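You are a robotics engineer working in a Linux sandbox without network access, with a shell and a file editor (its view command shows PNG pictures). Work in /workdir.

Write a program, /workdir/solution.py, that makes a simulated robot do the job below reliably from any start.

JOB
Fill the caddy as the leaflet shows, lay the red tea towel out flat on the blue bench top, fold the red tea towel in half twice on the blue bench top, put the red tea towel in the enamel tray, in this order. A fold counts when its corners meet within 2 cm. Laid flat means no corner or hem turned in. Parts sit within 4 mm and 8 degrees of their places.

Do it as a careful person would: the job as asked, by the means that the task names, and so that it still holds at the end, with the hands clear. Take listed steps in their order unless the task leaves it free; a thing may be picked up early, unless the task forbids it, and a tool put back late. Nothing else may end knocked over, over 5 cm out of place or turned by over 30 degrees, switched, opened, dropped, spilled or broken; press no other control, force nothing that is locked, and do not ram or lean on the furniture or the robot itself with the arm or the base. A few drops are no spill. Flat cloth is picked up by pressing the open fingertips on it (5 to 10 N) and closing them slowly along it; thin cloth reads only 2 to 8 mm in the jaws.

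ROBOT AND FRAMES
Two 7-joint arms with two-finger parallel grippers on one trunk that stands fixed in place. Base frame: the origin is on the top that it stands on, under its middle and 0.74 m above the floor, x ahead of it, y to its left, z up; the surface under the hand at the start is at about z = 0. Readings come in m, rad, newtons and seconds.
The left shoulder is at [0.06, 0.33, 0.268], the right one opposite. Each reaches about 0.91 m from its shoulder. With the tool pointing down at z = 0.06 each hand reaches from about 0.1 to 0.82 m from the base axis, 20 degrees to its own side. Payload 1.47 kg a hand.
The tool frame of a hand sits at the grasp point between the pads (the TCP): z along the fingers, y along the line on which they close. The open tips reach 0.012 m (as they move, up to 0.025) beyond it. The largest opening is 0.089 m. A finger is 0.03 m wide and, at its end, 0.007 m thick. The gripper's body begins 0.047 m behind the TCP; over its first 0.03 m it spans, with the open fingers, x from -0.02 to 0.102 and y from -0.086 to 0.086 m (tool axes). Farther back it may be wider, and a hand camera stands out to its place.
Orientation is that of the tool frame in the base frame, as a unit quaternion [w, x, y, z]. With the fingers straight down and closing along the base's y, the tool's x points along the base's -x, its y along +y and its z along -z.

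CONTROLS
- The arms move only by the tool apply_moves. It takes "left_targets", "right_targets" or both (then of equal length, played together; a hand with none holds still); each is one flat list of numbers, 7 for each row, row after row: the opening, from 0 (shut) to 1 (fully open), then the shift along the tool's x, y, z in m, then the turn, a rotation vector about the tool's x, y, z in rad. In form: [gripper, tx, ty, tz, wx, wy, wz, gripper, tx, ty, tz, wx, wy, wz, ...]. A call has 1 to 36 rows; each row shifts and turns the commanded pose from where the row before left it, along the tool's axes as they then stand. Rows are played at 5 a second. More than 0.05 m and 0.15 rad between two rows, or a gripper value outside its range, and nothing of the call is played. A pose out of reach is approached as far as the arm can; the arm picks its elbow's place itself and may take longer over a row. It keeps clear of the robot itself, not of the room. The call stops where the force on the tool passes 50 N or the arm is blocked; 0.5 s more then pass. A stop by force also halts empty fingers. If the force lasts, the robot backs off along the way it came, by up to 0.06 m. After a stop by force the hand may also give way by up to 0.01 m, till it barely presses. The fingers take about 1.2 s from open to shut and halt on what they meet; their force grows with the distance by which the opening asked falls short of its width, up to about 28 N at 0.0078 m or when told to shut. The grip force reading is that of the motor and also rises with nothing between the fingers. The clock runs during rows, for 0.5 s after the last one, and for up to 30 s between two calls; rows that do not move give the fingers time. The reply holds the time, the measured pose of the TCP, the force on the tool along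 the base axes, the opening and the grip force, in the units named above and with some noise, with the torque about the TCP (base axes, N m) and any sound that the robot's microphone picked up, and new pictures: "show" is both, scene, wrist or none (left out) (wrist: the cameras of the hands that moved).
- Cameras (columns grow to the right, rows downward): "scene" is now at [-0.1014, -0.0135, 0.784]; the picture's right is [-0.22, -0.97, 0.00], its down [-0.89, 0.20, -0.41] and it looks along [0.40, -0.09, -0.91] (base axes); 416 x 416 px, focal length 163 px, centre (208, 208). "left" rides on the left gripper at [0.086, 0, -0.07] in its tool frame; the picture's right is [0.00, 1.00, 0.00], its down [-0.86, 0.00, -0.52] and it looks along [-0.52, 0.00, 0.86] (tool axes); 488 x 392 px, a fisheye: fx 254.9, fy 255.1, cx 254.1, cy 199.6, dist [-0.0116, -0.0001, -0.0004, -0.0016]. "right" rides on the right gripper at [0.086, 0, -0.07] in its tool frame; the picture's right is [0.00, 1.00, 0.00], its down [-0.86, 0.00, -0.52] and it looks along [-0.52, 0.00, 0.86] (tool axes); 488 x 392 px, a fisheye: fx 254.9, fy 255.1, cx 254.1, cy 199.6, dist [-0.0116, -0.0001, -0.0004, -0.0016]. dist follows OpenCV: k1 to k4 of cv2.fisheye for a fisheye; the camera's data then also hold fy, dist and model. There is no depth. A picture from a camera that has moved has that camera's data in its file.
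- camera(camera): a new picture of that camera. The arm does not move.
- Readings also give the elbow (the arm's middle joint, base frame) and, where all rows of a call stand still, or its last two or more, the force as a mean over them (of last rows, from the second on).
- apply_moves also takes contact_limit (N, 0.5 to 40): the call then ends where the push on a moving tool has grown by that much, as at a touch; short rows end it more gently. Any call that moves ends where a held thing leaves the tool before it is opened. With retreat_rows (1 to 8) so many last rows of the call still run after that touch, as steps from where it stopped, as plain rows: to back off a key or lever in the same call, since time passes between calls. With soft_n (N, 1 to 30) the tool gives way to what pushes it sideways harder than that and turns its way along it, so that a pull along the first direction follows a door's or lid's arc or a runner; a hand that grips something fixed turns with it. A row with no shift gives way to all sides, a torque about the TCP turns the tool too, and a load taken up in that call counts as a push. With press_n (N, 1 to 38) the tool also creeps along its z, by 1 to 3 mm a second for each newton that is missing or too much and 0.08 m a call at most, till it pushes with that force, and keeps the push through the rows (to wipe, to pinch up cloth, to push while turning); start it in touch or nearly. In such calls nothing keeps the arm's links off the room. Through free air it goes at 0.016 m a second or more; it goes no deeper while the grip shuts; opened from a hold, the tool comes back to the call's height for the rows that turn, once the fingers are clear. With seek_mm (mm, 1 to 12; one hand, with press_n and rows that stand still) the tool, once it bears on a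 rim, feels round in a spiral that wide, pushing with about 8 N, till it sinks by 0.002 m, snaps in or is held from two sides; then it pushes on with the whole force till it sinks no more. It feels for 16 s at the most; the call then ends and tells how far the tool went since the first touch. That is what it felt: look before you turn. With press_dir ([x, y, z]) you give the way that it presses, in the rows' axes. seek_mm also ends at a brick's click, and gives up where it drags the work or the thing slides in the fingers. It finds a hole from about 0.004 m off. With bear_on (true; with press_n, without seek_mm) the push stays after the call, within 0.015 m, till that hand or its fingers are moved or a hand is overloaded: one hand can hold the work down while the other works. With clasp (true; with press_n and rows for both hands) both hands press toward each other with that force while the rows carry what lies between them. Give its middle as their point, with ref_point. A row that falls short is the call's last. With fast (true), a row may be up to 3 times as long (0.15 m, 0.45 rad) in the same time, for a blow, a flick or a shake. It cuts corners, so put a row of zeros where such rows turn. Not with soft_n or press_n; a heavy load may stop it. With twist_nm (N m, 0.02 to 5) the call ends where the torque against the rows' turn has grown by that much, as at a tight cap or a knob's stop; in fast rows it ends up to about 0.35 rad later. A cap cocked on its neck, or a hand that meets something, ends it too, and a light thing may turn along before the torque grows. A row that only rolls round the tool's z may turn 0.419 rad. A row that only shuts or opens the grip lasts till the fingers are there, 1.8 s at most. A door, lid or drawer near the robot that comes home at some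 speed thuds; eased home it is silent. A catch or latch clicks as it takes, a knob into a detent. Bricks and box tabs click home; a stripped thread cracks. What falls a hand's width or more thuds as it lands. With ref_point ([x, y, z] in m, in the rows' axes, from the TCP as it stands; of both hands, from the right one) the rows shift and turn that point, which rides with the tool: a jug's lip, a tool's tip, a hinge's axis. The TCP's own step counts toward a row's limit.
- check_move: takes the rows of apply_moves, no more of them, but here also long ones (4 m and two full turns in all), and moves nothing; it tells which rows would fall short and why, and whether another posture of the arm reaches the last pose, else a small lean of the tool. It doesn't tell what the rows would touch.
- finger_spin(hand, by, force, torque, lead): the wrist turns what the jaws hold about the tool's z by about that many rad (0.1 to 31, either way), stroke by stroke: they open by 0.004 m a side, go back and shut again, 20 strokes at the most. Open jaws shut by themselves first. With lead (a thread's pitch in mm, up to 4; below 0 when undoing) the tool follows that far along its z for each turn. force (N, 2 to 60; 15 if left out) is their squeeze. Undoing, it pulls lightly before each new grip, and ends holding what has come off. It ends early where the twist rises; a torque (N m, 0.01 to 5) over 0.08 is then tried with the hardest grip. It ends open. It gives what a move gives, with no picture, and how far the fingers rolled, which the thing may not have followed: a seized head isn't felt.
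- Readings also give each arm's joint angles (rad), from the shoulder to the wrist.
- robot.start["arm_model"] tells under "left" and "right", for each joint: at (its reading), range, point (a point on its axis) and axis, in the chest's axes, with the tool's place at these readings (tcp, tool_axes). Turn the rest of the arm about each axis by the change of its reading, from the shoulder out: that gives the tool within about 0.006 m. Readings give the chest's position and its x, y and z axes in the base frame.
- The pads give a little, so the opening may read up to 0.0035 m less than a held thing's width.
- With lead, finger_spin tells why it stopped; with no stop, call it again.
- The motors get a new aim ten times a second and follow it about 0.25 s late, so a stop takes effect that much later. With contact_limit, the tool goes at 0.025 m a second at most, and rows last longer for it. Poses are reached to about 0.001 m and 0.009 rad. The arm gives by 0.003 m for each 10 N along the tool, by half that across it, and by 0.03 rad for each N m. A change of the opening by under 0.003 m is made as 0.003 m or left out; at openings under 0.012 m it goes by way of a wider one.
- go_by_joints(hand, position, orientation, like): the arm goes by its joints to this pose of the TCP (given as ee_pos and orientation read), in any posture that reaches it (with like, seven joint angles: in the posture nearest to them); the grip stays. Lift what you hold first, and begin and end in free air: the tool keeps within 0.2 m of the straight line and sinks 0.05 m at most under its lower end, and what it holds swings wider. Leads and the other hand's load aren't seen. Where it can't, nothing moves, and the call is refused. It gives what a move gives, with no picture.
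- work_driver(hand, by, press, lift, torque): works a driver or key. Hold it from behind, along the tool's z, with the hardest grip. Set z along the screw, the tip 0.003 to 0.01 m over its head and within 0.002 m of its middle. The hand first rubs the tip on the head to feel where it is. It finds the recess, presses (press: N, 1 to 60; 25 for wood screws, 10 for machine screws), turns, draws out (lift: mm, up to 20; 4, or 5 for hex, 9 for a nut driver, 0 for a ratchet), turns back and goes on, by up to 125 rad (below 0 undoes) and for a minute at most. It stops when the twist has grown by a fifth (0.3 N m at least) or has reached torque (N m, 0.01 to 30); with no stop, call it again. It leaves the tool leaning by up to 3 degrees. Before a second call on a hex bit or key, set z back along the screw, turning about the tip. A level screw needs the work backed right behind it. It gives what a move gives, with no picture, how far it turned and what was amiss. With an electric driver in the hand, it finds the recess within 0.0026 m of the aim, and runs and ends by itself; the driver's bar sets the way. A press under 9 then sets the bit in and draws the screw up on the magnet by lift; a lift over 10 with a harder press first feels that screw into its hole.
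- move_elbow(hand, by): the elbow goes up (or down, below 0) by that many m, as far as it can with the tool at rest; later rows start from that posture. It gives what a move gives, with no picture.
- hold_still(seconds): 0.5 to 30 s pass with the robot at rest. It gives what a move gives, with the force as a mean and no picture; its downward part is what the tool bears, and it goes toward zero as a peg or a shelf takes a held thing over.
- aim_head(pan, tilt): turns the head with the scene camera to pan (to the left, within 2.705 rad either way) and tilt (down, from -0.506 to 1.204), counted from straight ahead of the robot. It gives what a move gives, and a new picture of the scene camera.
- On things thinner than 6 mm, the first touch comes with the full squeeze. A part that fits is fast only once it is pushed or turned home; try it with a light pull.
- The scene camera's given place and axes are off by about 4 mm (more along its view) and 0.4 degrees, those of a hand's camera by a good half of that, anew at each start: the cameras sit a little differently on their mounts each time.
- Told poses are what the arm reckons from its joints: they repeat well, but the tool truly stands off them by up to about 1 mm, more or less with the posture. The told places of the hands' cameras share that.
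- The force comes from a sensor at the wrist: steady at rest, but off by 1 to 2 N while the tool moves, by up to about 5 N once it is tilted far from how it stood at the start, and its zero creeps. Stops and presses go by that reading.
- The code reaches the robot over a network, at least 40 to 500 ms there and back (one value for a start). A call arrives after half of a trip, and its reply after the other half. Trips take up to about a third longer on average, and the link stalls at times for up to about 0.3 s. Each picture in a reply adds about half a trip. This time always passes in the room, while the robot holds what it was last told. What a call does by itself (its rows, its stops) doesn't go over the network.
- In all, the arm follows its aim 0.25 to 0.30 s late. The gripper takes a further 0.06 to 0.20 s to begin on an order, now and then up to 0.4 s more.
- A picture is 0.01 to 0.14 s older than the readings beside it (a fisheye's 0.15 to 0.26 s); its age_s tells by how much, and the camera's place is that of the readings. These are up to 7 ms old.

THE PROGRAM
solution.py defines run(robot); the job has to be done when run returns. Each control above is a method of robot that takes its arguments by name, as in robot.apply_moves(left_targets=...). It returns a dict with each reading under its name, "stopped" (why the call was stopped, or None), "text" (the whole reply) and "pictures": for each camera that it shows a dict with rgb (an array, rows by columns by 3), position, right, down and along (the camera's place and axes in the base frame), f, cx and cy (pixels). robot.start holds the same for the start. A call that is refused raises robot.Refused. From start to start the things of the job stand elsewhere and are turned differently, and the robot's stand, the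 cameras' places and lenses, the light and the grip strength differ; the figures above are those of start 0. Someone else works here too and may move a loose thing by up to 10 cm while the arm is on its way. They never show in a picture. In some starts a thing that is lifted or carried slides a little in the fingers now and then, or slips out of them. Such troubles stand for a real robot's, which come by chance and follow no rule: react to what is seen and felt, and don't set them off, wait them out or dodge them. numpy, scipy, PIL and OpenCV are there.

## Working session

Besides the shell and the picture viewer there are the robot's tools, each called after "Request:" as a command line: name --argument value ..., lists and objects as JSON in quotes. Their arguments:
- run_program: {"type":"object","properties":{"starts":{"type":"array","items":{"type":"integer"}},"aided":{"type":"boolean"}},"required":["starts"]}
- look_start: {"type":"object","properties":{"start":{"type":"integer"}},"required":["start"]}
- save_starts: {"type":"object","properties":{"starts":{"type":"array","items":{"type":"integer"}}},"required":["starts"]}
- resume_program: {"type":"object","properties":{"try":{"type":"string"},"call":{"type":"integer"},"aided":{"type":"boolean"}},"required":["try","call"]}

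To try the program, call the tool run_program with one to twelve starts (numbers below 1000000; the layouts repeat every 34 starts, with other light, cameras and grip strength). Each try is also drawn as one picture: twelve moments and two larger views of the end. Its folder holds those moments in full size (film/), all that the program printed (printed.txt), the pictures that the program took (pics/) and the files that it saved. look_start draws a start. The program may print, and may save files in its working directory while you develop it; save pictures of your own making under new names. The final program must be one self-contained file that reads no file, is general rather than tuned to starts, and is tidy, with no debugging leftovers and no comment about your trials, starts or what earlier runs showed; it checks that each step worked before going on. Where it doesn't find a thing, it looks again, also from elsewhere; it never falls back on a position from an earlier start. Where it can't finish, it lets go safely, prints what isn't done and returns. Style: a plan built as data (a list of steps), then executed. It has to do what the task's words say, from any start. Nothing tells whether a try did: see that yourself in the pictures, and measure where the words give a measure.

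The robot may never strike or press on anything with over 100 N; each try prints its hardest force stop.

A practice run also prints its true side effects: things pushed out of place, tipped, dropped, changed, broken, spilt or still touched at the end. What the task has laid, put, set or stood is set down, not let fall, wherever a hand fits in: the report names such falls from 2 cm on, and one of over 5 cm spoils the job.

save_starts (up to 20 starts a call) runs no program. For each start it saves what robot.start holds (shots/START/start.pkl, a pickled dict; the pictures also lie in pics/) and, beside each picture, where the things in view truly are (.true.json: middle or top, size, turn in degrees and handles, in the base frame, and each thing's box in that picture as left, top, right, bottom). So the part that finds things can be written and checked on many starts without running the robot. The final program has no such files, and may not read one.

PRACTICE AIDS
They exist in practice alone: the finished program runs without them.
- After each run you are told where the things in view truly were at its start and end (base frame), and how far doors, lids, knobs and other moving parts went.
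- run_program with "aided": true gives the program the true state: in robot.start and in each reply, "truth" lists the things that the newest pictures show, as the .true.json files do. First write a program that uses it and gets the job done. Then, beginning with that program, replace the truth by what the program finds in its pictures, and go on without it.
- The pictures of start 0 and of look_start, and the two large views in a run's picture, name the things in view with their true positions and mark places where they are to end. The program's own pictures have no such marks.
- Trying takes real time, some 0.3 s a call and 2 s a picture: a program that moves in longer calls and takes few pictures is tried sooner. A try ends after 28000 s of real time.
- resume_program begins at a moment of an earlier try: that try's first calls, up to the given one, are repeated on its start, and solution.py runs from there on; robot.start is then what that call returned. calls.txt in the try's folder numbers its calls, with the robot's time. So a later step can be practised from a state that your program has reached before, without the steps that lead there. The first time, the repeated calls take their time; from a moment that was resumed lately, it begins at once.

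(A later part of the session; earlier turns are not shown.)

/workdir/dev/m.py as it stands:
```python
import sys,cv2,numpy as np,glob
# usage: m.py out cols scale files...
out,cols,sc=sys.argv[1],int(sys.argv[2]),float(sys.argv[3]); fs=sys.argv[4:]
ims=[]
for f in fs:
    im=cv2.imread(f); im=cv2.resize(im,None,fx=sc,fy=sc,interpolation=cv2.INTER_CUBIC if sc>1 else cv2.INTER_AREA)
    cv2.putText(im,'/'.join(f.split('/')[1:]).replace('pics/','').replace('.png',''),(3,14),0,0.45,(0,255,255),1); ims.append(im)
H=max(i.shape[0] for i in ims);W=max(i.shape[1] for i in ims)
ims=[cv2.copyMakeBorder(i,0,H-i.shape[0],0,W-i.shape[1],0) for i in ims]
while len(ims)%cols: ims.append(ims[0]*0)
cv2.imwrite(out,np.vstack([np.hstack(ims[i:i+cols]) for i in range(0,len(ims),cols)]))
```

```bash
cd /workdir && python3 dev/m.py dev/v.png 3 1.3 start0/pics/000_scene.png start0/pics/000_left.png start0/pics/000_right.png && cat dev/kin.py dev/rect.py && cat dev/tab.txt | head -50 && cat shots/0/pics/000_scene.true.json | head -c 3000; ls runs/026_start29 runs/026_start29/pics runs/026_start29/film
```

```text
import numpy as np, pickle
from scipy.spatial.transform import Rotation as Rot
D=np.radians
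def down(yaw, tilt=0.0, roll=0.0):
    c,s=np.cos(yaw),np.sin(yaw)
    R=np.array([[c,s,0],[s,-c,0],[0,0,-1.]])
    return R@Rot.from_rotvec([0,-tilt,0]).as_matrix()@Rot.from_rotvec([roll,0,0]).as_matrix()
class Arm:
    def __init__(s,start,h):
        m=start['arm_model'][h]; o=np.array(start['chest position'])
        s.q0=np.array(m['at']); s.ax=np.array(m['axis']); s.ax/=np.linalg.norm(s.ax,axis=1)[:,None]; s.pt=np.array(m['point'])+o
        s.tcp=np.array(m['tcp'])+o; s.R=np.array(m['tool_axes']).T; s.lim=np.array(m['range']); s.h=h
    def fk(s,q):
        T=Rot.from_rotvec(s.ax*(q-s.q0)[:,None]).as_matrix(); R=np.eye(3); t=np.zeros(3); P=[];A=[]
        for k in range(7):
            P.append(R@s.pt[k]+t); A.append(R@s.ax[k])
            t=t+R@(s.pt[k]-T[k]@s.pt[k]); R=R@T[k]
        return R@s.tcp+t,R@s.R,np.array(P),np.array(A)
    def step(s,q,p,R,fix3=False):
        for i in range(30):
            p0,R0,P,A=s.fk(q); e=np.r_[p-p0,Rot.from_matrix(R@R0.T).as_rotvec()]
            if np.abs(e).max()<3e-4: return q
            J=np.vstack([np.cross(A,p0-P).T,A.T])
            if fix3: J[:,2]=0
            d=J.T@np.linalg.solve(J@J.T+1e-4*np.eye(6),e); q=q+d*min(1,0.3/np.abs(d).max())
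        return None
    def upright(s,p,R):
        az=np.arctan2(p[1]-s.pt[0,1],p[0]-s.pt[0,0]); sg=1 if s.h=='right' else -1
        yaw=np.arctan2(R[0,1],-R[1,1]); rel=(yaw-az+np.pi)%(2*np.pi)-np.pi
        return s.step(np.array([sg*az,0.1,0,2.0,0,1.1,-sg*rel]),p,R,True)
def segdist(a,b,c,d):
    t=np.linspace(0,1,12)[:,None]; X=a+(b-a)*t; u=d-c; k=np.clip((X-c)@u/(u@u+1e-12),0,1)[:,None]
    return np.linalg.norm(X-c-k*u,axis=1).min()
def caps(arm,q):
    p,R,P,A=arm.fk(q); T=lambda x,y,z:p+R@[x,y,z]
    return {'upper':(P[1],P[3],0.06),'fore':(P[3],P[5],0.055),'wrist':(P[5],P[6]+A[6]*0,0.05),'flange':(T(0,0,-0.27),T(0,0,-0.11),0.052),
     'grip':(T(0,-0.045,-0.07),T(0,0.045,-0.07),0.035),'cam':(T(0.03,0,-0.12),T(0.086,0,-0.08),0.028),'base':(P[0]-[0,0,0.268],P[0],0.065)}
def clear(A,qs):
    a=caps(A['left'],qs['left']); b=caps(A['right'],qs['right'])
    return min((segdist(x[0],x[1],y[0],y[1])-x[2]-y[2],i,j) for i,x in a.items() for j,y in b.items())
def sim(A,paths,verbose=True):
    """paths: hand->list of (p,R)"""
    qs={h:A[h].upright(np.array(paths[h][0][0],float),paths[h][0][1]) for h in paths}
    for k in range(len(next(iter(paths.values())))):
        worst=(9,); eb=9
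        n=1 if k==0 else 12
        for i in range(1,n+1):
            for h in paths:
                (p0,R0),(p1,R1)=paths[h][max(k-1,0)],paths[h][k]; t=i/n
                q=None if qs[h] is None else A[h].step(qs[h],np.array(p0)*(1-t)+np.array(p1)*t,R0@Rot.from_rotvec(t*Rot.from_matrix(R0.T@R1).as_rotvec()).as_matrix())
                if q is None: print('  OUT OF REACH',h,k,t); return
                qs[h]=q; eb=min(eb,A[h].fk(q)[2][3,0])
            if len(paths)==2: worst=min(worst,clear(A,qs))
        print(k,' | '.join('%s %s'%(np.round(paths[h][k][0],2),np.round(np.degrees(qs[h])).astype(int)) for h in paths),'elbx %.2f'%eb,'clr %.3f'%worst[0],worst[1:])
start=pickle.load(open('/workdir/shots/29/start.pkl','rb')); A={h:Arm(start,h) for h in('left','right')}
if __name__=='__main__':
    q=np.radians([-30,-16,33,135,10,58,-4]); a=A['right']; p=np.array([0.45,-0.3,0.2]); print(a.fk(q)[0],a.fk(q)[2][3])
    y0=0
    for y in (60,120,160,60,0,-60,-120,-160):
        for t in np.linspace(y0,y,12): q=a.step(q,p,down(D(t)))
        y0=y; print(y,np.round(np.degrees(q)))
    print(np.degrees(a.upright(p,down(D(60)))),np.degrees(A['left'].upright(np.array([.45,-.1,.2]),down(D(90)))))
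import numpy as np, cv2, json, sys
def load(f):
    j=json.load(open(f.replace('.png','.json'))); j['rgb']=cv2.imread(f)[:,:,::-1].copy(); return j
def project(pic,P):
    d=np.asarray(P,float)-pic['position']
    x,y,z=d@np.array(pic['right']),d@np.array(pic['down']),d@np.array(pic['along'])
    if pic.get('model')=='fisheye' or len(pic.get('dist',[]))==4:
        r=np.hypot(x,y)+1e-12; t=np.arctan2(r,z); k=pic['dist']
        s=t*(1+k[0]*t**2+k[1]*t**4+k[2]*t**6+k[3]*t**8)/r
    else: s=1/z
    return np.stack([pic['cx']+pic['f']*x*s,pic['cy']+pic.get('fy',pic['f'])*y*s],-1)
def ortho(pic,x0,x1,y0,y1,z=0,res=0.001):
    X,Y=np.meshgrid(np.arange(x1,x0,-res),np.arange(y1,y0,-res),indexing='ij')
    uv=project(pic,np.stack([X,Y,np.full_like(X,z)],-1)).astype(np.float32)
    return cv2.remap(pic['rgb'],uv[...,0],uv[...,1],cv2.INTER_CUBIC)
if __name__=='__main__':
    x0,x1,y0,y1,z,res=map(float,sys.argv[1:7]); cols=int(sys.argv[7]); ims=[]
    for f in sys.argv[8:]:
        im=ortho(load(f),x0,x1,y0,y1,z,res)[:,:,::-1].copy()
        for x in np.arange(np.ceil(x0/.05)*.05,x1,.05):
            r=int((x1-x)/res); cv2.line(im,(0,r),(12,r),(0,255,255)); cv2.putText(im,'%.2f'%x,(14,r+4),0,0.35,(0,255,255))
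        for y in np.arange(np.ceil(y0/.05)*.05,y1,.05):
            c=int((y1-y)/res); cv2.line(im,(c,im.shape[0]-12),(c,im.shape[0]),(0,255,255)); cv2.putText(im,'%.2f'%y,(c-15,im.shape[0]-14),0,0.35,(0,255,255))
        cv2.putText(im,f.split('/')[-3]+'/'+f.split('/')[-1],(60,12),0,0.4,(0,255,255)); ims.append(im)
    while len(ims)%cols: ims.append(ims[0]*0)
    cv2.imwrite('/workdir/dev/v.png',np.vstack([np.hstack(ims[i:i+cols]) for i in range(0,len(ims),cols)]))
--- 0 L [0.4617, -0.0354, 0.2508] R [0.0683, -0.7304, 0.2948] [-0.225, 1.15] [-0.0, 0.0, 0.268]
   sauce caddy [0.497, -0.673, 0.017] [0.188, 0.12, 0.034] 100.0
   tomato sauce bottle [0.262, -0.492, 0.065] [0.042, 0.042, 0.13] 70.0
   mustard bottle [0.37, -0.644, 0.065] [0.042, 0.042, 0.13] 105.0
   relish bottle [0.398, -0.833, 0.065] [0.042, 0.042, 0.13] -137.0
   salt pot [0.256, -0.585, 0.035] [0.032, 0.032, 0.07] 15.0
   pepper pot [0.348, -0.561, 0.035] [0.032, 0.032, 0.07] -8.0
   herb pot [0.273, -0.718, 0.035] [0.032, 0.032, 0.07] 79.0
   red tea towel [0.312, -0.293, 0.003] own [[0.385, -0.255, 0.002], [0.136, -0.082, 0.004], [0.298, -0.318, 0.002], [0.483, -0.504, 0.004]] 0.025 0.72
   blue bench top [0.24, -0.3, 0.0] [1.38, 0.7] 90.0
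   towel tray [0.395, 0.045, 0.004] [0.217, 0.292] 90.0
   leaflet [0.045, -0.658, 0.133] [0.42, 0.193, 0.265] 81.0
   enamel tray [0.395, 0.045, 0.015] [0.225, 0.3, 0.03] 90.0
--- 1 L [0.4627, -0.0047, 0.2821] R [0.0688, -0.7301, 0.2913] [-0.166, 1.201] [-0.0, -0.0001, 0.268]
   sauce caddy [0.516, -0.576, 0.017] [0.188, 0.12, 0.034] 94.0
   tomato sauce bottle [0.208, -0.483, 0.065] [0.042, 0.042, 0.13] 100.0
   mustard bottle [0.343, -0.675, 0.065] [0.042, 0.042, 0.13] 5.0
   relish bottle [0.303, -0.774, 0.065] [0.042, 0.042, 0.13] 31.0
   salt pot [0.482, -0.786, 0.035] [0.032, 0.032, 0.07] 90.0
   pepper pot [0.314, -0.477, 0.035] [0.032, 0.032, 0.07] -26.0
   herb pot [0.197, -0.575, 0.035] [0.032, 0.032, 0.07] -124.0
   red tea towel [0.416, -0.248, 0.003] own [[0.489, -0.208, 0.002], [0.234, -0.043, 0.004], [0.405, -0.273, 0.002], [0.593, -0.454, 0.004]] 0.025 0.72
   blue bench top [0.24, -0.25, 0.0] [1.38, 0.7] 90.0
   towel tray [0.395, 0.095, 0.004] [0.217, 0.292] 90.0
   leaflet [0.037, -0.64, 0.133] [0.42, 0.193, 0.265] 94.0
   enamel tray [0.395, 0.095, 0.015] [0.225, 0.3, 0.03] 90.0
--- 2 L [0.3895, -0.0407, 0.3231] R [0.0685, -0.7305, 0.259] [-0.26, 1.182] [-0.0002, -0.0001, 0.2681]
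   sauce caddy [0.481, -0.634, 0.017] [0.188, 0.12, 0.034] 99.0
   tomato sauce bottle [0.223, -0.537, 0.065] [0.042, 0.042, 0.13] 164.0
   mustard bottle [0.32, -0.835, 0.065] [0.042, 0.042, 0.13] 127.0
   relish bottle [0.25, -0.711, 0.065] [0.042, 0.042, 0.13] 68.0
   salt pot [0.521, -0.788, 0.035] [0.032, 0.032, 0.07] -81.0
   pepper pot [0.414, -0.846, 0.035] [0.032, 0.032, 0.07] 29.0
   herb pot [0.307, -0.634, 0.035] [0.032, 0.032, 0.07] -90.0
   red tea towel [0.318, -0.291, 0.003] own [[0.39, -0.25, 0.002], [0.133, -0.088, 0.004], [0.307, -0.316, 0.002], [0.498, -0.494, 0.004]] 0.025 0.72
   blue bench top [0.24, -0.3, 0.0] [1.38, 0.7] 90.0
   towel tray [0.395, 0.045, 0.004] [0.217, 0.292] 90.0
   leaflet [0.069, -0.622, 0.133] [0.42, 0.193, 0.265] 87.0
   enamel tray [0.395, 0.045, 0.015] [0.225, 0.3, 0.03] 90.0
--- 3 L [0.3876, -0.0549, 0.2846] R [0.0681, -0.7305, 0.3518] [-0.258, 1.206] [-0.0001, -0.0, 0.2681]
   sauce caddy [0.506, -0.653, 0.017] [0.188, 0.12, 0.034] 86.0
   tomato sauce bottle [0.224, -0.671, 0.065] [0.042, 0.042, 0.13] -95.0
   mustard bottle [0.308, -0.792, 0.065] [0.042, 0.042, 0.13] -123.0
   relish bottle [0.15, -0.44, 0.065] [0.042, 0.042, 0.13] -43.0
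   salt pot [0.212, -0.778, 0.035] [0.032, 0.032, 0.07] -10.0
   pepper pot [0.39, -0.646, 0.035] [0.032, 0.032, 0.07] -39.0
   herb pot [0.352, -0.578, 0.035] [0.032, 0.032, 0.07] -52.0
   red tea towel [0.331, -0.295, 0.003] own [[0.404, -0.256, 0.002], [0.152, -0.087, 0.004], [0.318, -0.319, 0.002], [0.505, -0.503, 0.004]] 0.024 0.72
   blue bench top [0.24, -0.3, 0.0] [1.38, 0.7] 90.0
   towel tray [0.395, 0.045, 0.004] [0.217, 0.292] 90.0
{"time_s": 0.0, "things": [{"name": "sauce caddy", "centre": [0.497, -0.673, 0.017], "size": [0.188, 0.12, 0.034], "yaw": 100.0, "tilt": 0, "foot_top_z": [0.0, 0.034], "box": [273, 137, 303, 162]}, {"name": "tomato sauce bottle", "centre": [0.262, -0.492, 0.065], "size": [0.042, 0.042, 0.13], "yaw": 70.0, "tilt": 0, "foot_top_z": [0.0, 0.13]}, {"name": "mustard bottle", "centre": [0.37, -0.644, 0.065], "size": [0.042, 0.042, 0.13], "yaw": 105.0, "tilt": 0, "foot_top_z": [0.0, 0.13]}, {"name": "relish bottle", "centre": [0.398, -0.833, 0.065], "size": [0.042, 0.042, 0.13], "yaw": -137.0, "tilt": 0, "foot_top_z": [0.0, 0.13]}, {"name": "salt pot", "centre": [0.256, -0.585, 0.035], "size": [0.032, 0.032, 0.07], "yaw": 15.0, "tilt": 0, "foot_top_z": [0.0, 0.07]}, {"name": "pepper pot", "centre": [0.348, -0.561, 0.035], "size": [0.032, 0.032, 0.07], "yaw": -8.0, "tilt": 0, "foot_top_z": [0.0, 0.07]}, {"name": "herb pot", "centre": [0.273, -0.718, 0.035], "size": [0.032, 0.032, 0.07], "yaw": 79.0, "tilt": 0, "foot_top_z": [0.0, 0.07]}, {"name": "red tea towel", "centre": [0.312, -0.293, 0.003], "corners": [[0.483, -0.504, 0.004], [0.443, -0.172, 0.011], [0.136, -0.082, 0.004], [0.164, -0.372, 0.008]], "top_z": 0.025, "own_corners": [[0.385, -0.255, 0.002], [0.136, -0.082, 0.004], [0.298, -0.318, 0.002], [0.483, -0.504, 0.004]], "lies_open":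 0.72, "box": [211, 158, 271, 227]}, {"name": "blue bench top", "top": [0.24, -0.3, 0.0], "size": [1.38, 0.7], "yaw": 90.0}, {"name": "towel tray", "top": [0.395, 0.045, 0.004], "size": [0.217, 0.292], "yaw": 90.0}, {"name": "leaflet", "centre": [0.045, -0.658, 0.133], "size": [0.42, 0.193, 0.265], "yaw": 81.0, "tilt": 0, "foot_top_z": [0.0, 0.265], "box": [287, 201, 416, 241]}, {"name": "enamel tray", "centre": [0.395, 0.045, 0.015], "size": [0.225, 0.3, 0.03], "yaw": 90.0, "tilt": 0, "foot_top_z": [0.0, 0.03], "box": [154, 160, 204, 216]}]}runs/026_start29:
calls.txt
film
film.png
log.txt
pics
printed.txt
solution.py

runs/026_start29/film:
00_66s.png
01_75s.png
02_89s.png
03_96s.png
04_102s.png
05_110s.png
06_123s.png
07_132s.png
08_148s.png
09_153s.png
10_170s.png
11_173s.png

runs/026_start29/pics:
056_right.json
056_right.png
066_right.json
066_right.png
069_scene.json
069_scene.png
072_right.json
072_right.png
073_left.json
073_left.png
075_right.json
075_right.png
082_right.json
082_right.png
091_right.json
091_right.png
097_right.json
097_right.png
103_right.json
103_right.png
105_scene.json
105_scene.png
107_right.json
107_right.png
108_left.json
108_left.png
111_right.json
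111_right.png
117_right.json
117_right.png
```

View /workdir/dev/v.png

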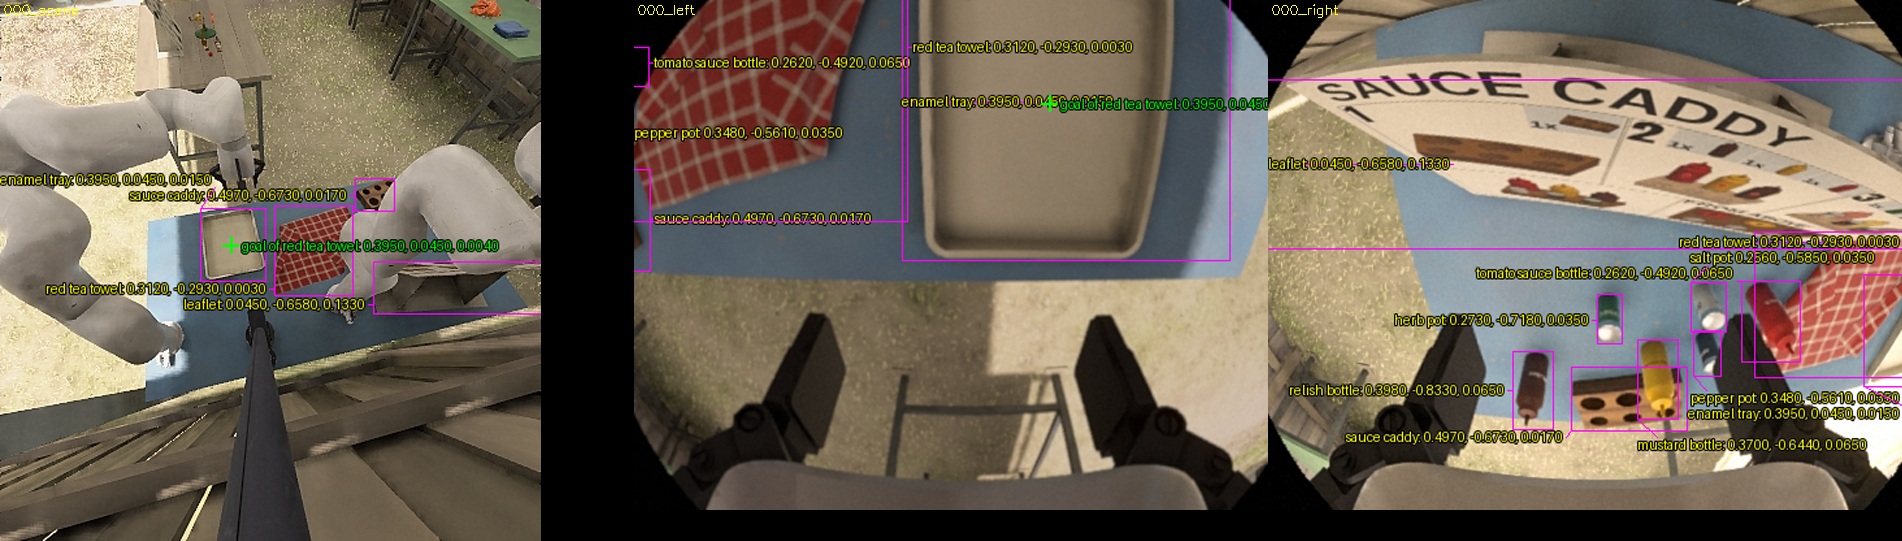

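```bash
cd /workdir && R=runs/026_start29; python3 dev/m.py dev/v.png 3 1.2 $R/pics/056_right.png $R/pics/066_right.png $R/pics/069_scene.png $R/pics/072_right.png $R/pics/073_left.png $R/pics/075_right.png $R/pics/082_right.png $R/film/02_89s.png $R/film/03_96s.png; grep -E "towel|STAT|GAPS|at " $R/log.txt | head -70
```

```text
  towel [[0.529, -0.076, 0.001], [0.219, -0.081, 0.001], [0.212, -0.533, 0.001], [0.523, -0.529, 0.001]] 0.97 0.006
  left at [0.5068, -0.102, 0.0521] F [0.3, 0.4, 0.1] w 0.0381 0.1 t 78.7 elb [0.23 0.17 0.46]
  right at [0.2409, -0.1068, 0.0523] F [0.0, 0.1, 0.1] w 0.0381 0.1 t 78.7 elb [ 0.05 -0.34  0.56]
  left at [0.5081, -0.1034, 0.0321] F [0.0, -0.1, 0.5] w 0.0381 0.1 t 80.4 elb [0.24 0.17 0.45]
  right at [0.2417, -0.1069, 0.0313] F [0.0, 0.1, 0.0] w 0.0381 0.1 t 80.4 elb [ 0.06 -0.32  0.57]
  left at [0.5096, -0.1045, 0.0258] F [-0.6, 1.8, 9.9] w 0.0019 9.6 t 88.8 elb [0.24 0.17 0.44]
  right at [0.2432, -0.1054, 0.0263] F [-1.3, -3.3, 15.8] w 0.0019 26.7 t 88.8 elb [ 0.07 -0.32  0.56]
  left at [0.5081, -0.103, 0.0313] F [-0.1, -0.3, 0.2] w 0.0019 9.1 t 89.6 elb [0.24 0.17 0.45]
  right at [0.2415, -0.1072, 0.0333] F [0.2, -0.2, -0.3] w 0.0019 27.7 t 89.6 elb [ 0.06 -0.32  0.57]
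  towel [[0.528, -0.102, 0.001], [0.218, -0.091, 0.001], [0.202, -0.516, 0.001], [0.515, -0.52, 0.001]] 0.96 0.012
STAT [0.0019, 0.0019]
  left at [0.2794, -0.1121, 0.4561] F [0.0, 0.1, 0.8] w 0.0019 9.8 t 96.3 elb [0.11 0.24 0.55]
  right at [0.2818, -0.3766, 0.4568] F [-0.2, 0.2, 0.0] w 0.0015 27.1 t 96.3 elb [-0.01 -0.47  0.52]
  towel [[0.278, -0.1, 0.42], [0.262, -0.4, 0.413], [0.281, -0.438, 0.013], [0.306, -0.13, 0.001]] 0.12 0.435
  left at [0.5403, -0.1124, 0.2203] F [0.3, 0.3, 0.2] w 0.0019 9.8 t 102.1 elb [0.22 0.17 0.46]
  right at [0.5395, -0.3769, 0.2202] F [0.7, -0.2, -1.1] w 0.0019 27.6 t 102.1 elb [ 0.12 -0.4   0.55]
  towel [[0.539, -0.101, 0.185], [0.532, -0.401, 0.171], [0.264, -0.436, 0.001], [0.307, -0.131, 0.001]] 0.65 0.199
  towel [[0.539, -0.101, 0.186], [0.532, -0.402, 0.171], [0.264, -0.436, 0.001], [0.307, -0.131, 0.001]] 0.66 0.199
  left at [0.3403, -0.1592, 0.0354] F [0.5, 0.0, 1.5] w 0.0019 9.4 t 107.1 elb [0.15 0.15 0.49]
  right at [0.3043, -0.4217, 0.0354] F [0.6, 0.6, 2.4] w 0.0019 27.6 t 107.1 elb [-0.02 -0.44  0.53]
  towel [[0.342, -0.146, 0.001], [0.322, -0.44, 0.002], [0.262, -0.437, 0.001], [0.307, -0.131, 0.001]] 0.48 0.042
  left at [0.3179, -0.1561, 0.0341] F [0.2, 0.3, 0.5] w 0.0451 0.1 t 109.9 elb [0.14 0.16 0.49]
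  right at [0.2811, -0.4184, 0.034] F [0.0, 0.2, -0.1] w 0.0451 0.0 t 109.9 elb [-0.05 -0.44  0.52]
  left at [0.3181, -0.1551, 0.1146] F [0.7, 0.2, 0.5] w 0.0451 0.1 t 111.5 elb [0.13 0.19 0.52]
  right at [0.2814, -0.4182, 0.1145] F [0.0, 0.1, -0.3] w 0.0451 0.0 t 111.5 elb [-0.13 -0.44  0.47]
  towel [[0.332, -0.144, 0.003], [0.316, -0.441, 0.003], [0.262, -0.437, 0.001], [0.307, -0.13, 0.001]] 0.48 0.04
GAPS 01 297 32 310 03 29 12 54 02 301 13 311
  left at [0.516, -0.1852, 0.0555] F [0.3, -0.4, 0.6] w 0.0425 0.0 t 122.2 elb [0.24 0.13 0.39]
  right at [0.3384, -0.1673, 0.0558] F [-0.3, 0.0, 0.0] w 0.0425 0.0 t 122.2 elb [ 0.07 -0.32  0.56]
  left at [0.5148, -0.1846, 0.0365] F [0.4, 0.0, 0.8] w 0.0425 0.2 t 123.2 elb [0.24 0.13 0.38]
  right at [0.338, -0.1666, 0.0355] F [-0.1, 0.4, 0.1] w 0.0425 0.0 t 123.2 elb [ 0.09 -0.31  0.56]
  left at [0.5186, -0.1847, 0.0239] F [-0.8, 4.1, 13.0] w 0.0 22.7 t 132.4 elb [0.25 0.12 0.38]
  right at [0.3414, -0.1658, 0.027] F [-2.0, -3.0, 13.8] w 0.0037 9.3 t 132.4 elb [ 0.1  -0.31  0.56]
  left at [0.5149, -0.185, 0.0258] F [0.4, -0.1, 0.6] w 0.0 22.8 t 133.4 elb [0.24 0.12 0.38]
  right at [0.3388, -0.1665, 0.0332] F [-0.1, 0.3, 0.0] w 0.003 7.5 t 133.4 elb [ 0.09 -0.31  0.56]
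  towel [[0.318, -0.164, 0.014], [0.311, -0.424, 0.003], [0.256, -0.417, 0.001], [0.313, -0.114, 0.001]] 0.47 0.035
STAT [0.0, 0.003]
  left at [0.5158, -0.1846, 0.0556] F [0.0, -0.1, 0.4] w 0.0448 0.1 t 134.8 elb [0.24 0.13 0.39]
  right at [0.3378, -0.167, 0.0555] F [-0.1, 0.1, 0.0] w 0.0451 0.0 t 134.8 elb [ 0.07 -0.32  0.56]
  left at [0.5154, -0.185, 0.0368] F [0.0, 0.0, 0.3] w 0.0448 0.0 t 135.8 elb [0.24 0.12 0.38]
  right at [0.3388, -0.1671, 0.0357] F [-0.3, 0.2, 0.1] w 0.0451 0.0 t 135.8 elb [ 0.09 -0.31  0.56]
  left at [0.5177, -0.1858, 0.0246] F [0.0, 0.3, 1.7] w 0.0314 0.1 t 138.8 elb [0.25 0.12 0.37]
  right at [0.3424, -0.165, 0.0278] F [-0.6, -0.2, 1.7] w 0.0307 0.0 t 138.8 elb [ 0.1  -0.31  0.56]
  left at [0.5179, -0.1859, 0.0366] F [0.0, 0.0, 0.2] w 0.0 23.2 t 140.1 elb [0.24 0.12 0.38]
  right at [0.3421, -0.1655, 0.0386] F [-0.2, 0.0, 0.0] w 0.0022 28.0 t 140.1 elb [ 0.09 -0.31  0.56]
  towel [[0.313, -0.16, 0.007], [0.31, -0.417, 0.003], [0.256, -0.41, 0.001], [0.315, -0.11, 0.001]] 0.48 0.032
STAT [0.0, 0.0022]
  left at [0.5151, -0.1849, 0.0554] F [0.5, 0.2, 0.0] w 0.0477 0.0 t 141.5 elb [0.24 0.13 0.39]
  right at [0.3385, -0.1664, 0.0561] F [-0.1, 0.1, -0.1] w 0.0481 0.0 t 141.5 elb [ 0.07 -0.32  0.57]
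  left at [0.5164, -0.1854, 0.0368] F [0.3, -0.5, 0.3] w 0.0477 0.0 t 142.5 elb [0.24 0.13 0.38]
  right at [0.3381, -0.1674, 0.036] F [0.0, 0.3, 0.0] w 0.0481 0.1 t 142.5 elb [ 0.09 -0.31  0.56]
  left at [0.5184, -0.1857, 0.025] F [0.0, 0.1, 1.2] w 0.0207 0.1 t 146.2 elb [0.25 0.12 0.37]
  right at [0.3418, -0.1659, 0.028] F [-0.8, 0.6, 1.8] w 0.0226 0.0 t 146.2 elb [ 0.1  -0.31  0.56]
  left at [0.5193, -0.1853, 0.0366] F [0.5, -0.2, 0.6] w 0.0 21.8 t 147.5 elb [0.24 0.13 0.38]
  right at [0.3413, -0.1657, 0.0388] F [-0.2, 0.1, -0.2] w 0.0092 23.5 t 147.5 elb [ 0.09 -0.31  0.56]
  towel [[0.313, -0.155, 0.022], [0.31, -0.404, 0.004], [0.254, -0.397, 0.001], [0.319, -0.102, 0.001]] 0.47 0.043
STAT [0.0, 0.0092]
  left at [0.3484, -0.1204, 0.3101] F [0.2, 0.3, 0.2] w 0.0 22.0 t 152.6 elb [0.11 0.24 0.55]
  right at [0.3501, -0.2989, 0.3119] F [-0.1, 0.4, -0.3] w 0.0033 5.8 t 152.6 elb [-0.06 -0.42  0.52]
  towel [[0.351, -0.338, 0.301], [0.302, -0.328, 0.046], [0.254, -0.397, 0.001], [0.322, -0.099, 0.001]] 0.28 0.32
  left at [0.5411, -0.1213, 0.1473] F [0.5, 0.2, 0.0] w 0.0 22.0 t 157.0 elb [0.22 0.16 0.45]
  right at [0.5404, -0.2981, 0.1458] F [-0.2, 0.3, -0.2] w 0.003 6.1 t 157.0 elb [ 0.15 -0.3   0.55]
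  towel [[0.541, -0.338, 0.135], [0.367, -0.324, 0.011], [0.254, -0.397, 0.001], [0.322, -0.099, 0.001]] 0.46 0.154
  towel [[0.541, -0.338, 0.135], [0.367, -0.324, 0.011], [0.254, -0.397, 0.001], [0.322, -0.099, 0.001]] 0.46 0.154
  left at [0.3502, -0.1602, 0.0368] F [0.1, -0.1, 0.8] w 0.0 22.4 t 161.2 elb [0.14 0.14 0.48]
  right at [0.3506, -0.3389, 0.0381] F [0.0, 0.2, 0.1] w 0.003 5.7 t 161.2 elb [ 0.06 -0.36  0.56]
  towel [[0.352, -0.379, 0.027], [0.364, -0.324, 0.002], [0.254, -0.397, 0.001], [0.322, -0.098, 0.001]] 0.43 0.046
  left at [0.3255, -0.1609, 0.0309] F [0.4, -0.2, 0.5] w 0.0496 0.0 t 164.0 elb [0.14 0.14 0.49]
  right at [0.3254, -0.3387, 0.0305] F [-0.1, 0.3, -0.2] w 0.05 0.1 t 164.0 elb [ 0.05 -0.37  0.56]
  left at [0.3264, -0.1611, 0.1095] F [0.3, -0.1, 0.4] w 0.0496 0.0 t 166.2 elb [0.12 0.17 0.51]
```

View /workdir/dev/v.png

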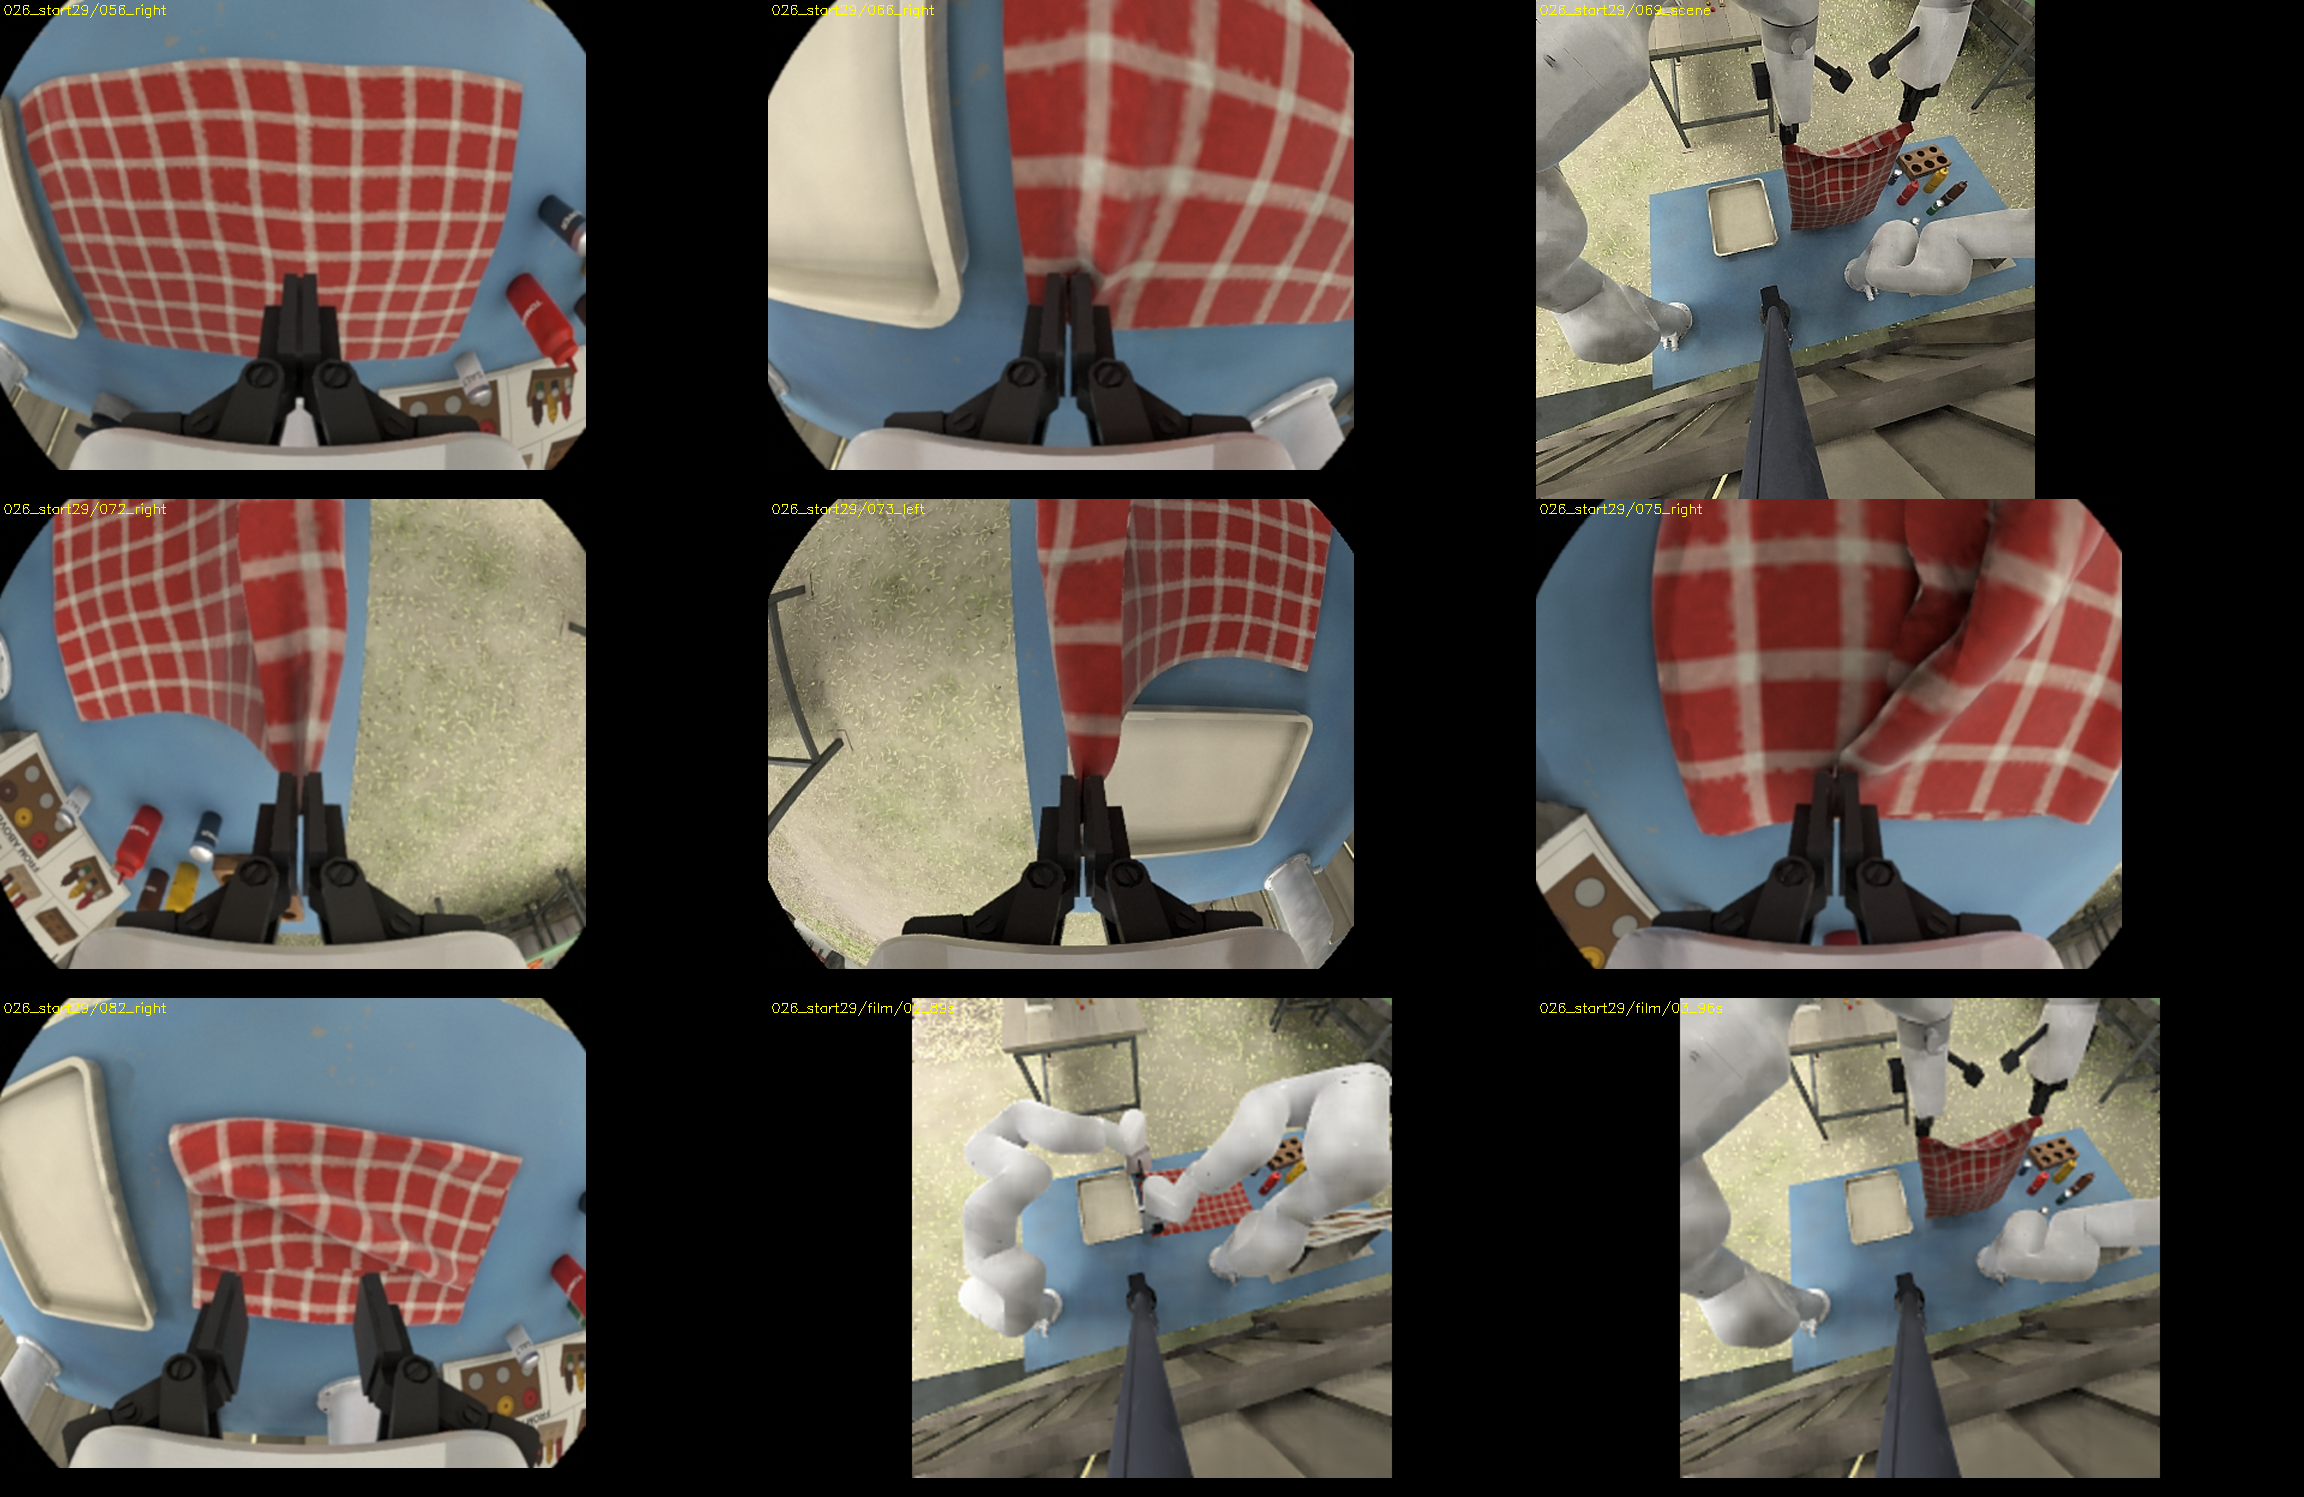

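```bash
cd /workdir && for r in runs/0{12..26}*; do echo == $r; grep -hE "STAT|GAPS" $r/log.txt 2>/dev/null | cut -c1-200; tail -3 $r/solution.py | cut -c1-200; done
```

```text
== runs/012_start29
    b.goto2({'right':([0.42,-0.31,0.25],D(0),D(-20)),'left':([0.4,0.1,0.2],D(-90))})
    b.look('right')
    print(time.time()-t0)
== runs/013_start29
        b.log.append((az,r,line))
    pickle.dump(b.log,open('log.pkl','wb'))
    print(time.time()-t0)
== runs/014_start29
    b.goto2({'right':([0.4,-0.5,0.25],D(0)),'left':([0.35,0.0,0.2],D(-40))})
    flatten(b,np.array([0.37,-0.305]))
    print(time.time()-t0)
== runs/015_start29
    square(b,np.array([0.37,-0.305]))
    fold1(b)
    print(time.time()-t0)
== runs/016_start29
    b=Bot(robot); b.look('right')
    b.goto2({'right':([0.42,-0.35,0.15],D(0),D(0))})
    hang1(b)
== runs/017_start29
def run(robot):
    b=Bot(robot); b.look("right")
    hang1(b,xe=0.48)
== runs/018_start29
def run(robot):
    b=Bot(robot); b.look("right")
    hang1(b,xe=0.33,sg=-1,rho=D(45),zend=0.048)
== runs/019_start29
    for x,w in ((0.374,0.05),(0.36,0.05),(0.388,0.05),(0.374,0.07)):
        b.goto2({'right':([x,-0.1,0.1],D(-90))}); b.pinch({'right':([x,-0.1],D(-90))},w=w,f=8); b.look('left'); b.carry(['right'],[[0,0,0.04]]); b.look('left'); b.carry(['right'],[[0,0,-0.034]]); b.ja
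        slide(b,{'right':([np.array([x+0.03,-0.1]),np.array([x+0.04,-0.1])],[D(-90)]*2)})
== runs/020_start29
STAT 0.036 8 0 left len0 310 far 155 near 146 diff -10 w 0.0 F 22 | right len0 311 far 143 near 138 diff -4 w 2.2 F 28
STAT 0.036 8 0.004 left len0 309 far 139 near 144 diff 5 w 1.9 F 28 | right len0 312 far 144 near 137 diff -6 w 2.2 F 28
STAT 0.036 8 -0.004 left len0 308 far 135 near 143 diff 8 w 2.2 F 28 | right len0 305 far 126 near 138 diff 12 w 1.9 F 28
STAT 0.036 8 0.008 left len0 307 far 149 near 128 diff -21 w 2.2 F 27 | right len0 279 far 154 near 121 diff -33 w 1.9 F 28
STAT 0.044 8 0 left len0 286 far 150 near 126 diff -24 w 3.0 F 4 | right len0 297 far 122 near 148 diff 26 w 2.2 F 6
STAT 0.044 8 0.004 left len0 300 far 149 near 127 diff -22 w 3.0 F 6 | right len0 304 far 142 near 133 diff -8 w 3.3 F 6
STAT 0.044 8 -0.004 left len0 294 far 149 near 126 diff -22 w 3.0 F 3 | right len0 289 far 126 near 147 diff 21 w 3.0 F 6
STAT 0.044 8 0.008 left len0 295 far 147 near 126 diff -21 w 3.0 F 3 | right len0 293 far 140 near 137 diff -2 w 3.0 F 5
STAT 0.028 8 0 left len0 303 far 148 near 141 diff -7 w 1.9 F 8 | right len0 285 far 151 near 134 diff -16 w 0.0 F 6
STAT 0.028 8 0.004 left len0 296 far 152 near 119 diff -33 w 2.2 F 8 | right len0 302 far 155 near 141 diff -14 w 0.0 F 23
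STAT 0.028 8 -0.004 left len0 280 far 120 near 156 diff 37 w 2.2 F 6 | right len0 296 far 154 near 138 diff -16 w 1.9 F 7
STAT 0.028 8 0.008 left len0 299 far 146 near 144 diff -2 w 2.2 F 2 | right len0 280 far 159 near 120 diff -39 w 2.2 F 3
def run(robot):
    b=Bot(robot); b.look("right")
    stat(b,[(w,8,bi) for w in (0.036,0.044,0.028) for bi in (0,0.004,-0.004,0.008)])
== runs/021_start29
STAT left -7 0.0
STAT right 15 0.0022
STAT left -20 0.0022
STAT right -17 0.0033
STAT left -13 0.01
STAT right -6 0.0022
GAPS 01 11 32 8 03 455 12 456 02 459 13 452
STAT2 [ 216.  206. -209. -209.] 0.0022
GAPS 01 84 32 100 03 95 12 85 02 122 13 134
    b=Bot(robot); b.look("right")
    hang1(b)
    hang2(b)
== runs/022_start29
        log('CASE',c,a,t); b.goto2(pairpose(np.array(c),0.1,D(a),0.22,D(t)))
        b.goto2(pairpose(np.array(c),0.1,D(a),0.04,D(t)),step=0.005); log('D',np.linalg.norm(b.pose('left')[0]-b.pose('right')[0])); b.look('scene')
        b.goto2(pairpose(np.array(c),0.1,D(a),0.22,D(t)))
== runs/023_start29
STAT [0.0022, 0.003]
GAPS 01 20 32 17 03 439 12 453 02 449 13 444
def run(robot):
    b=Bot(robot); b.look("right")
    under1(b)
== runs/024_start29
STAT [0.0022, 0.003]
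GAPS 01 7 32 13 03 440 12 454 02 449 13 444
STAT [0.0041, 0.0081]
GAPS 01 59 32 7 03 49 12 31 02 46 13 30
    b=Bot(robot); b.look("right")
    under1(b)
    under2(b)
== runs/025_start29
    b.goto2({h:([0.45,-0.4,0.2],0)}); h='left'
    for y in (0,90,0,-90,-180,-90): b.goto2({h:([0.45,-0.1,0.2],D(y))}); jl(b,h,y)
    for q in ([0.3,-0.1,0.45],[0.52,-0.1,0.22],[0.3,-0.1,0.05]): b.goto2({h:(q,D(-90))}); jl(b,h)
== runs/026_start29
STAT [0.0019, 0.0019]
GAPS 01 297 32 310 03 29 12 54 02 301 13 311
STAT [0.0, 0.003]
STAT [0.0, 0.0022]
STAT [0.0, 0.0092]
GAPS 01 66 32 306 03 281 12 133 02 77 13 230
    b=Bot(robot); b.look("right")
    op1(b)
    op2(b)
```

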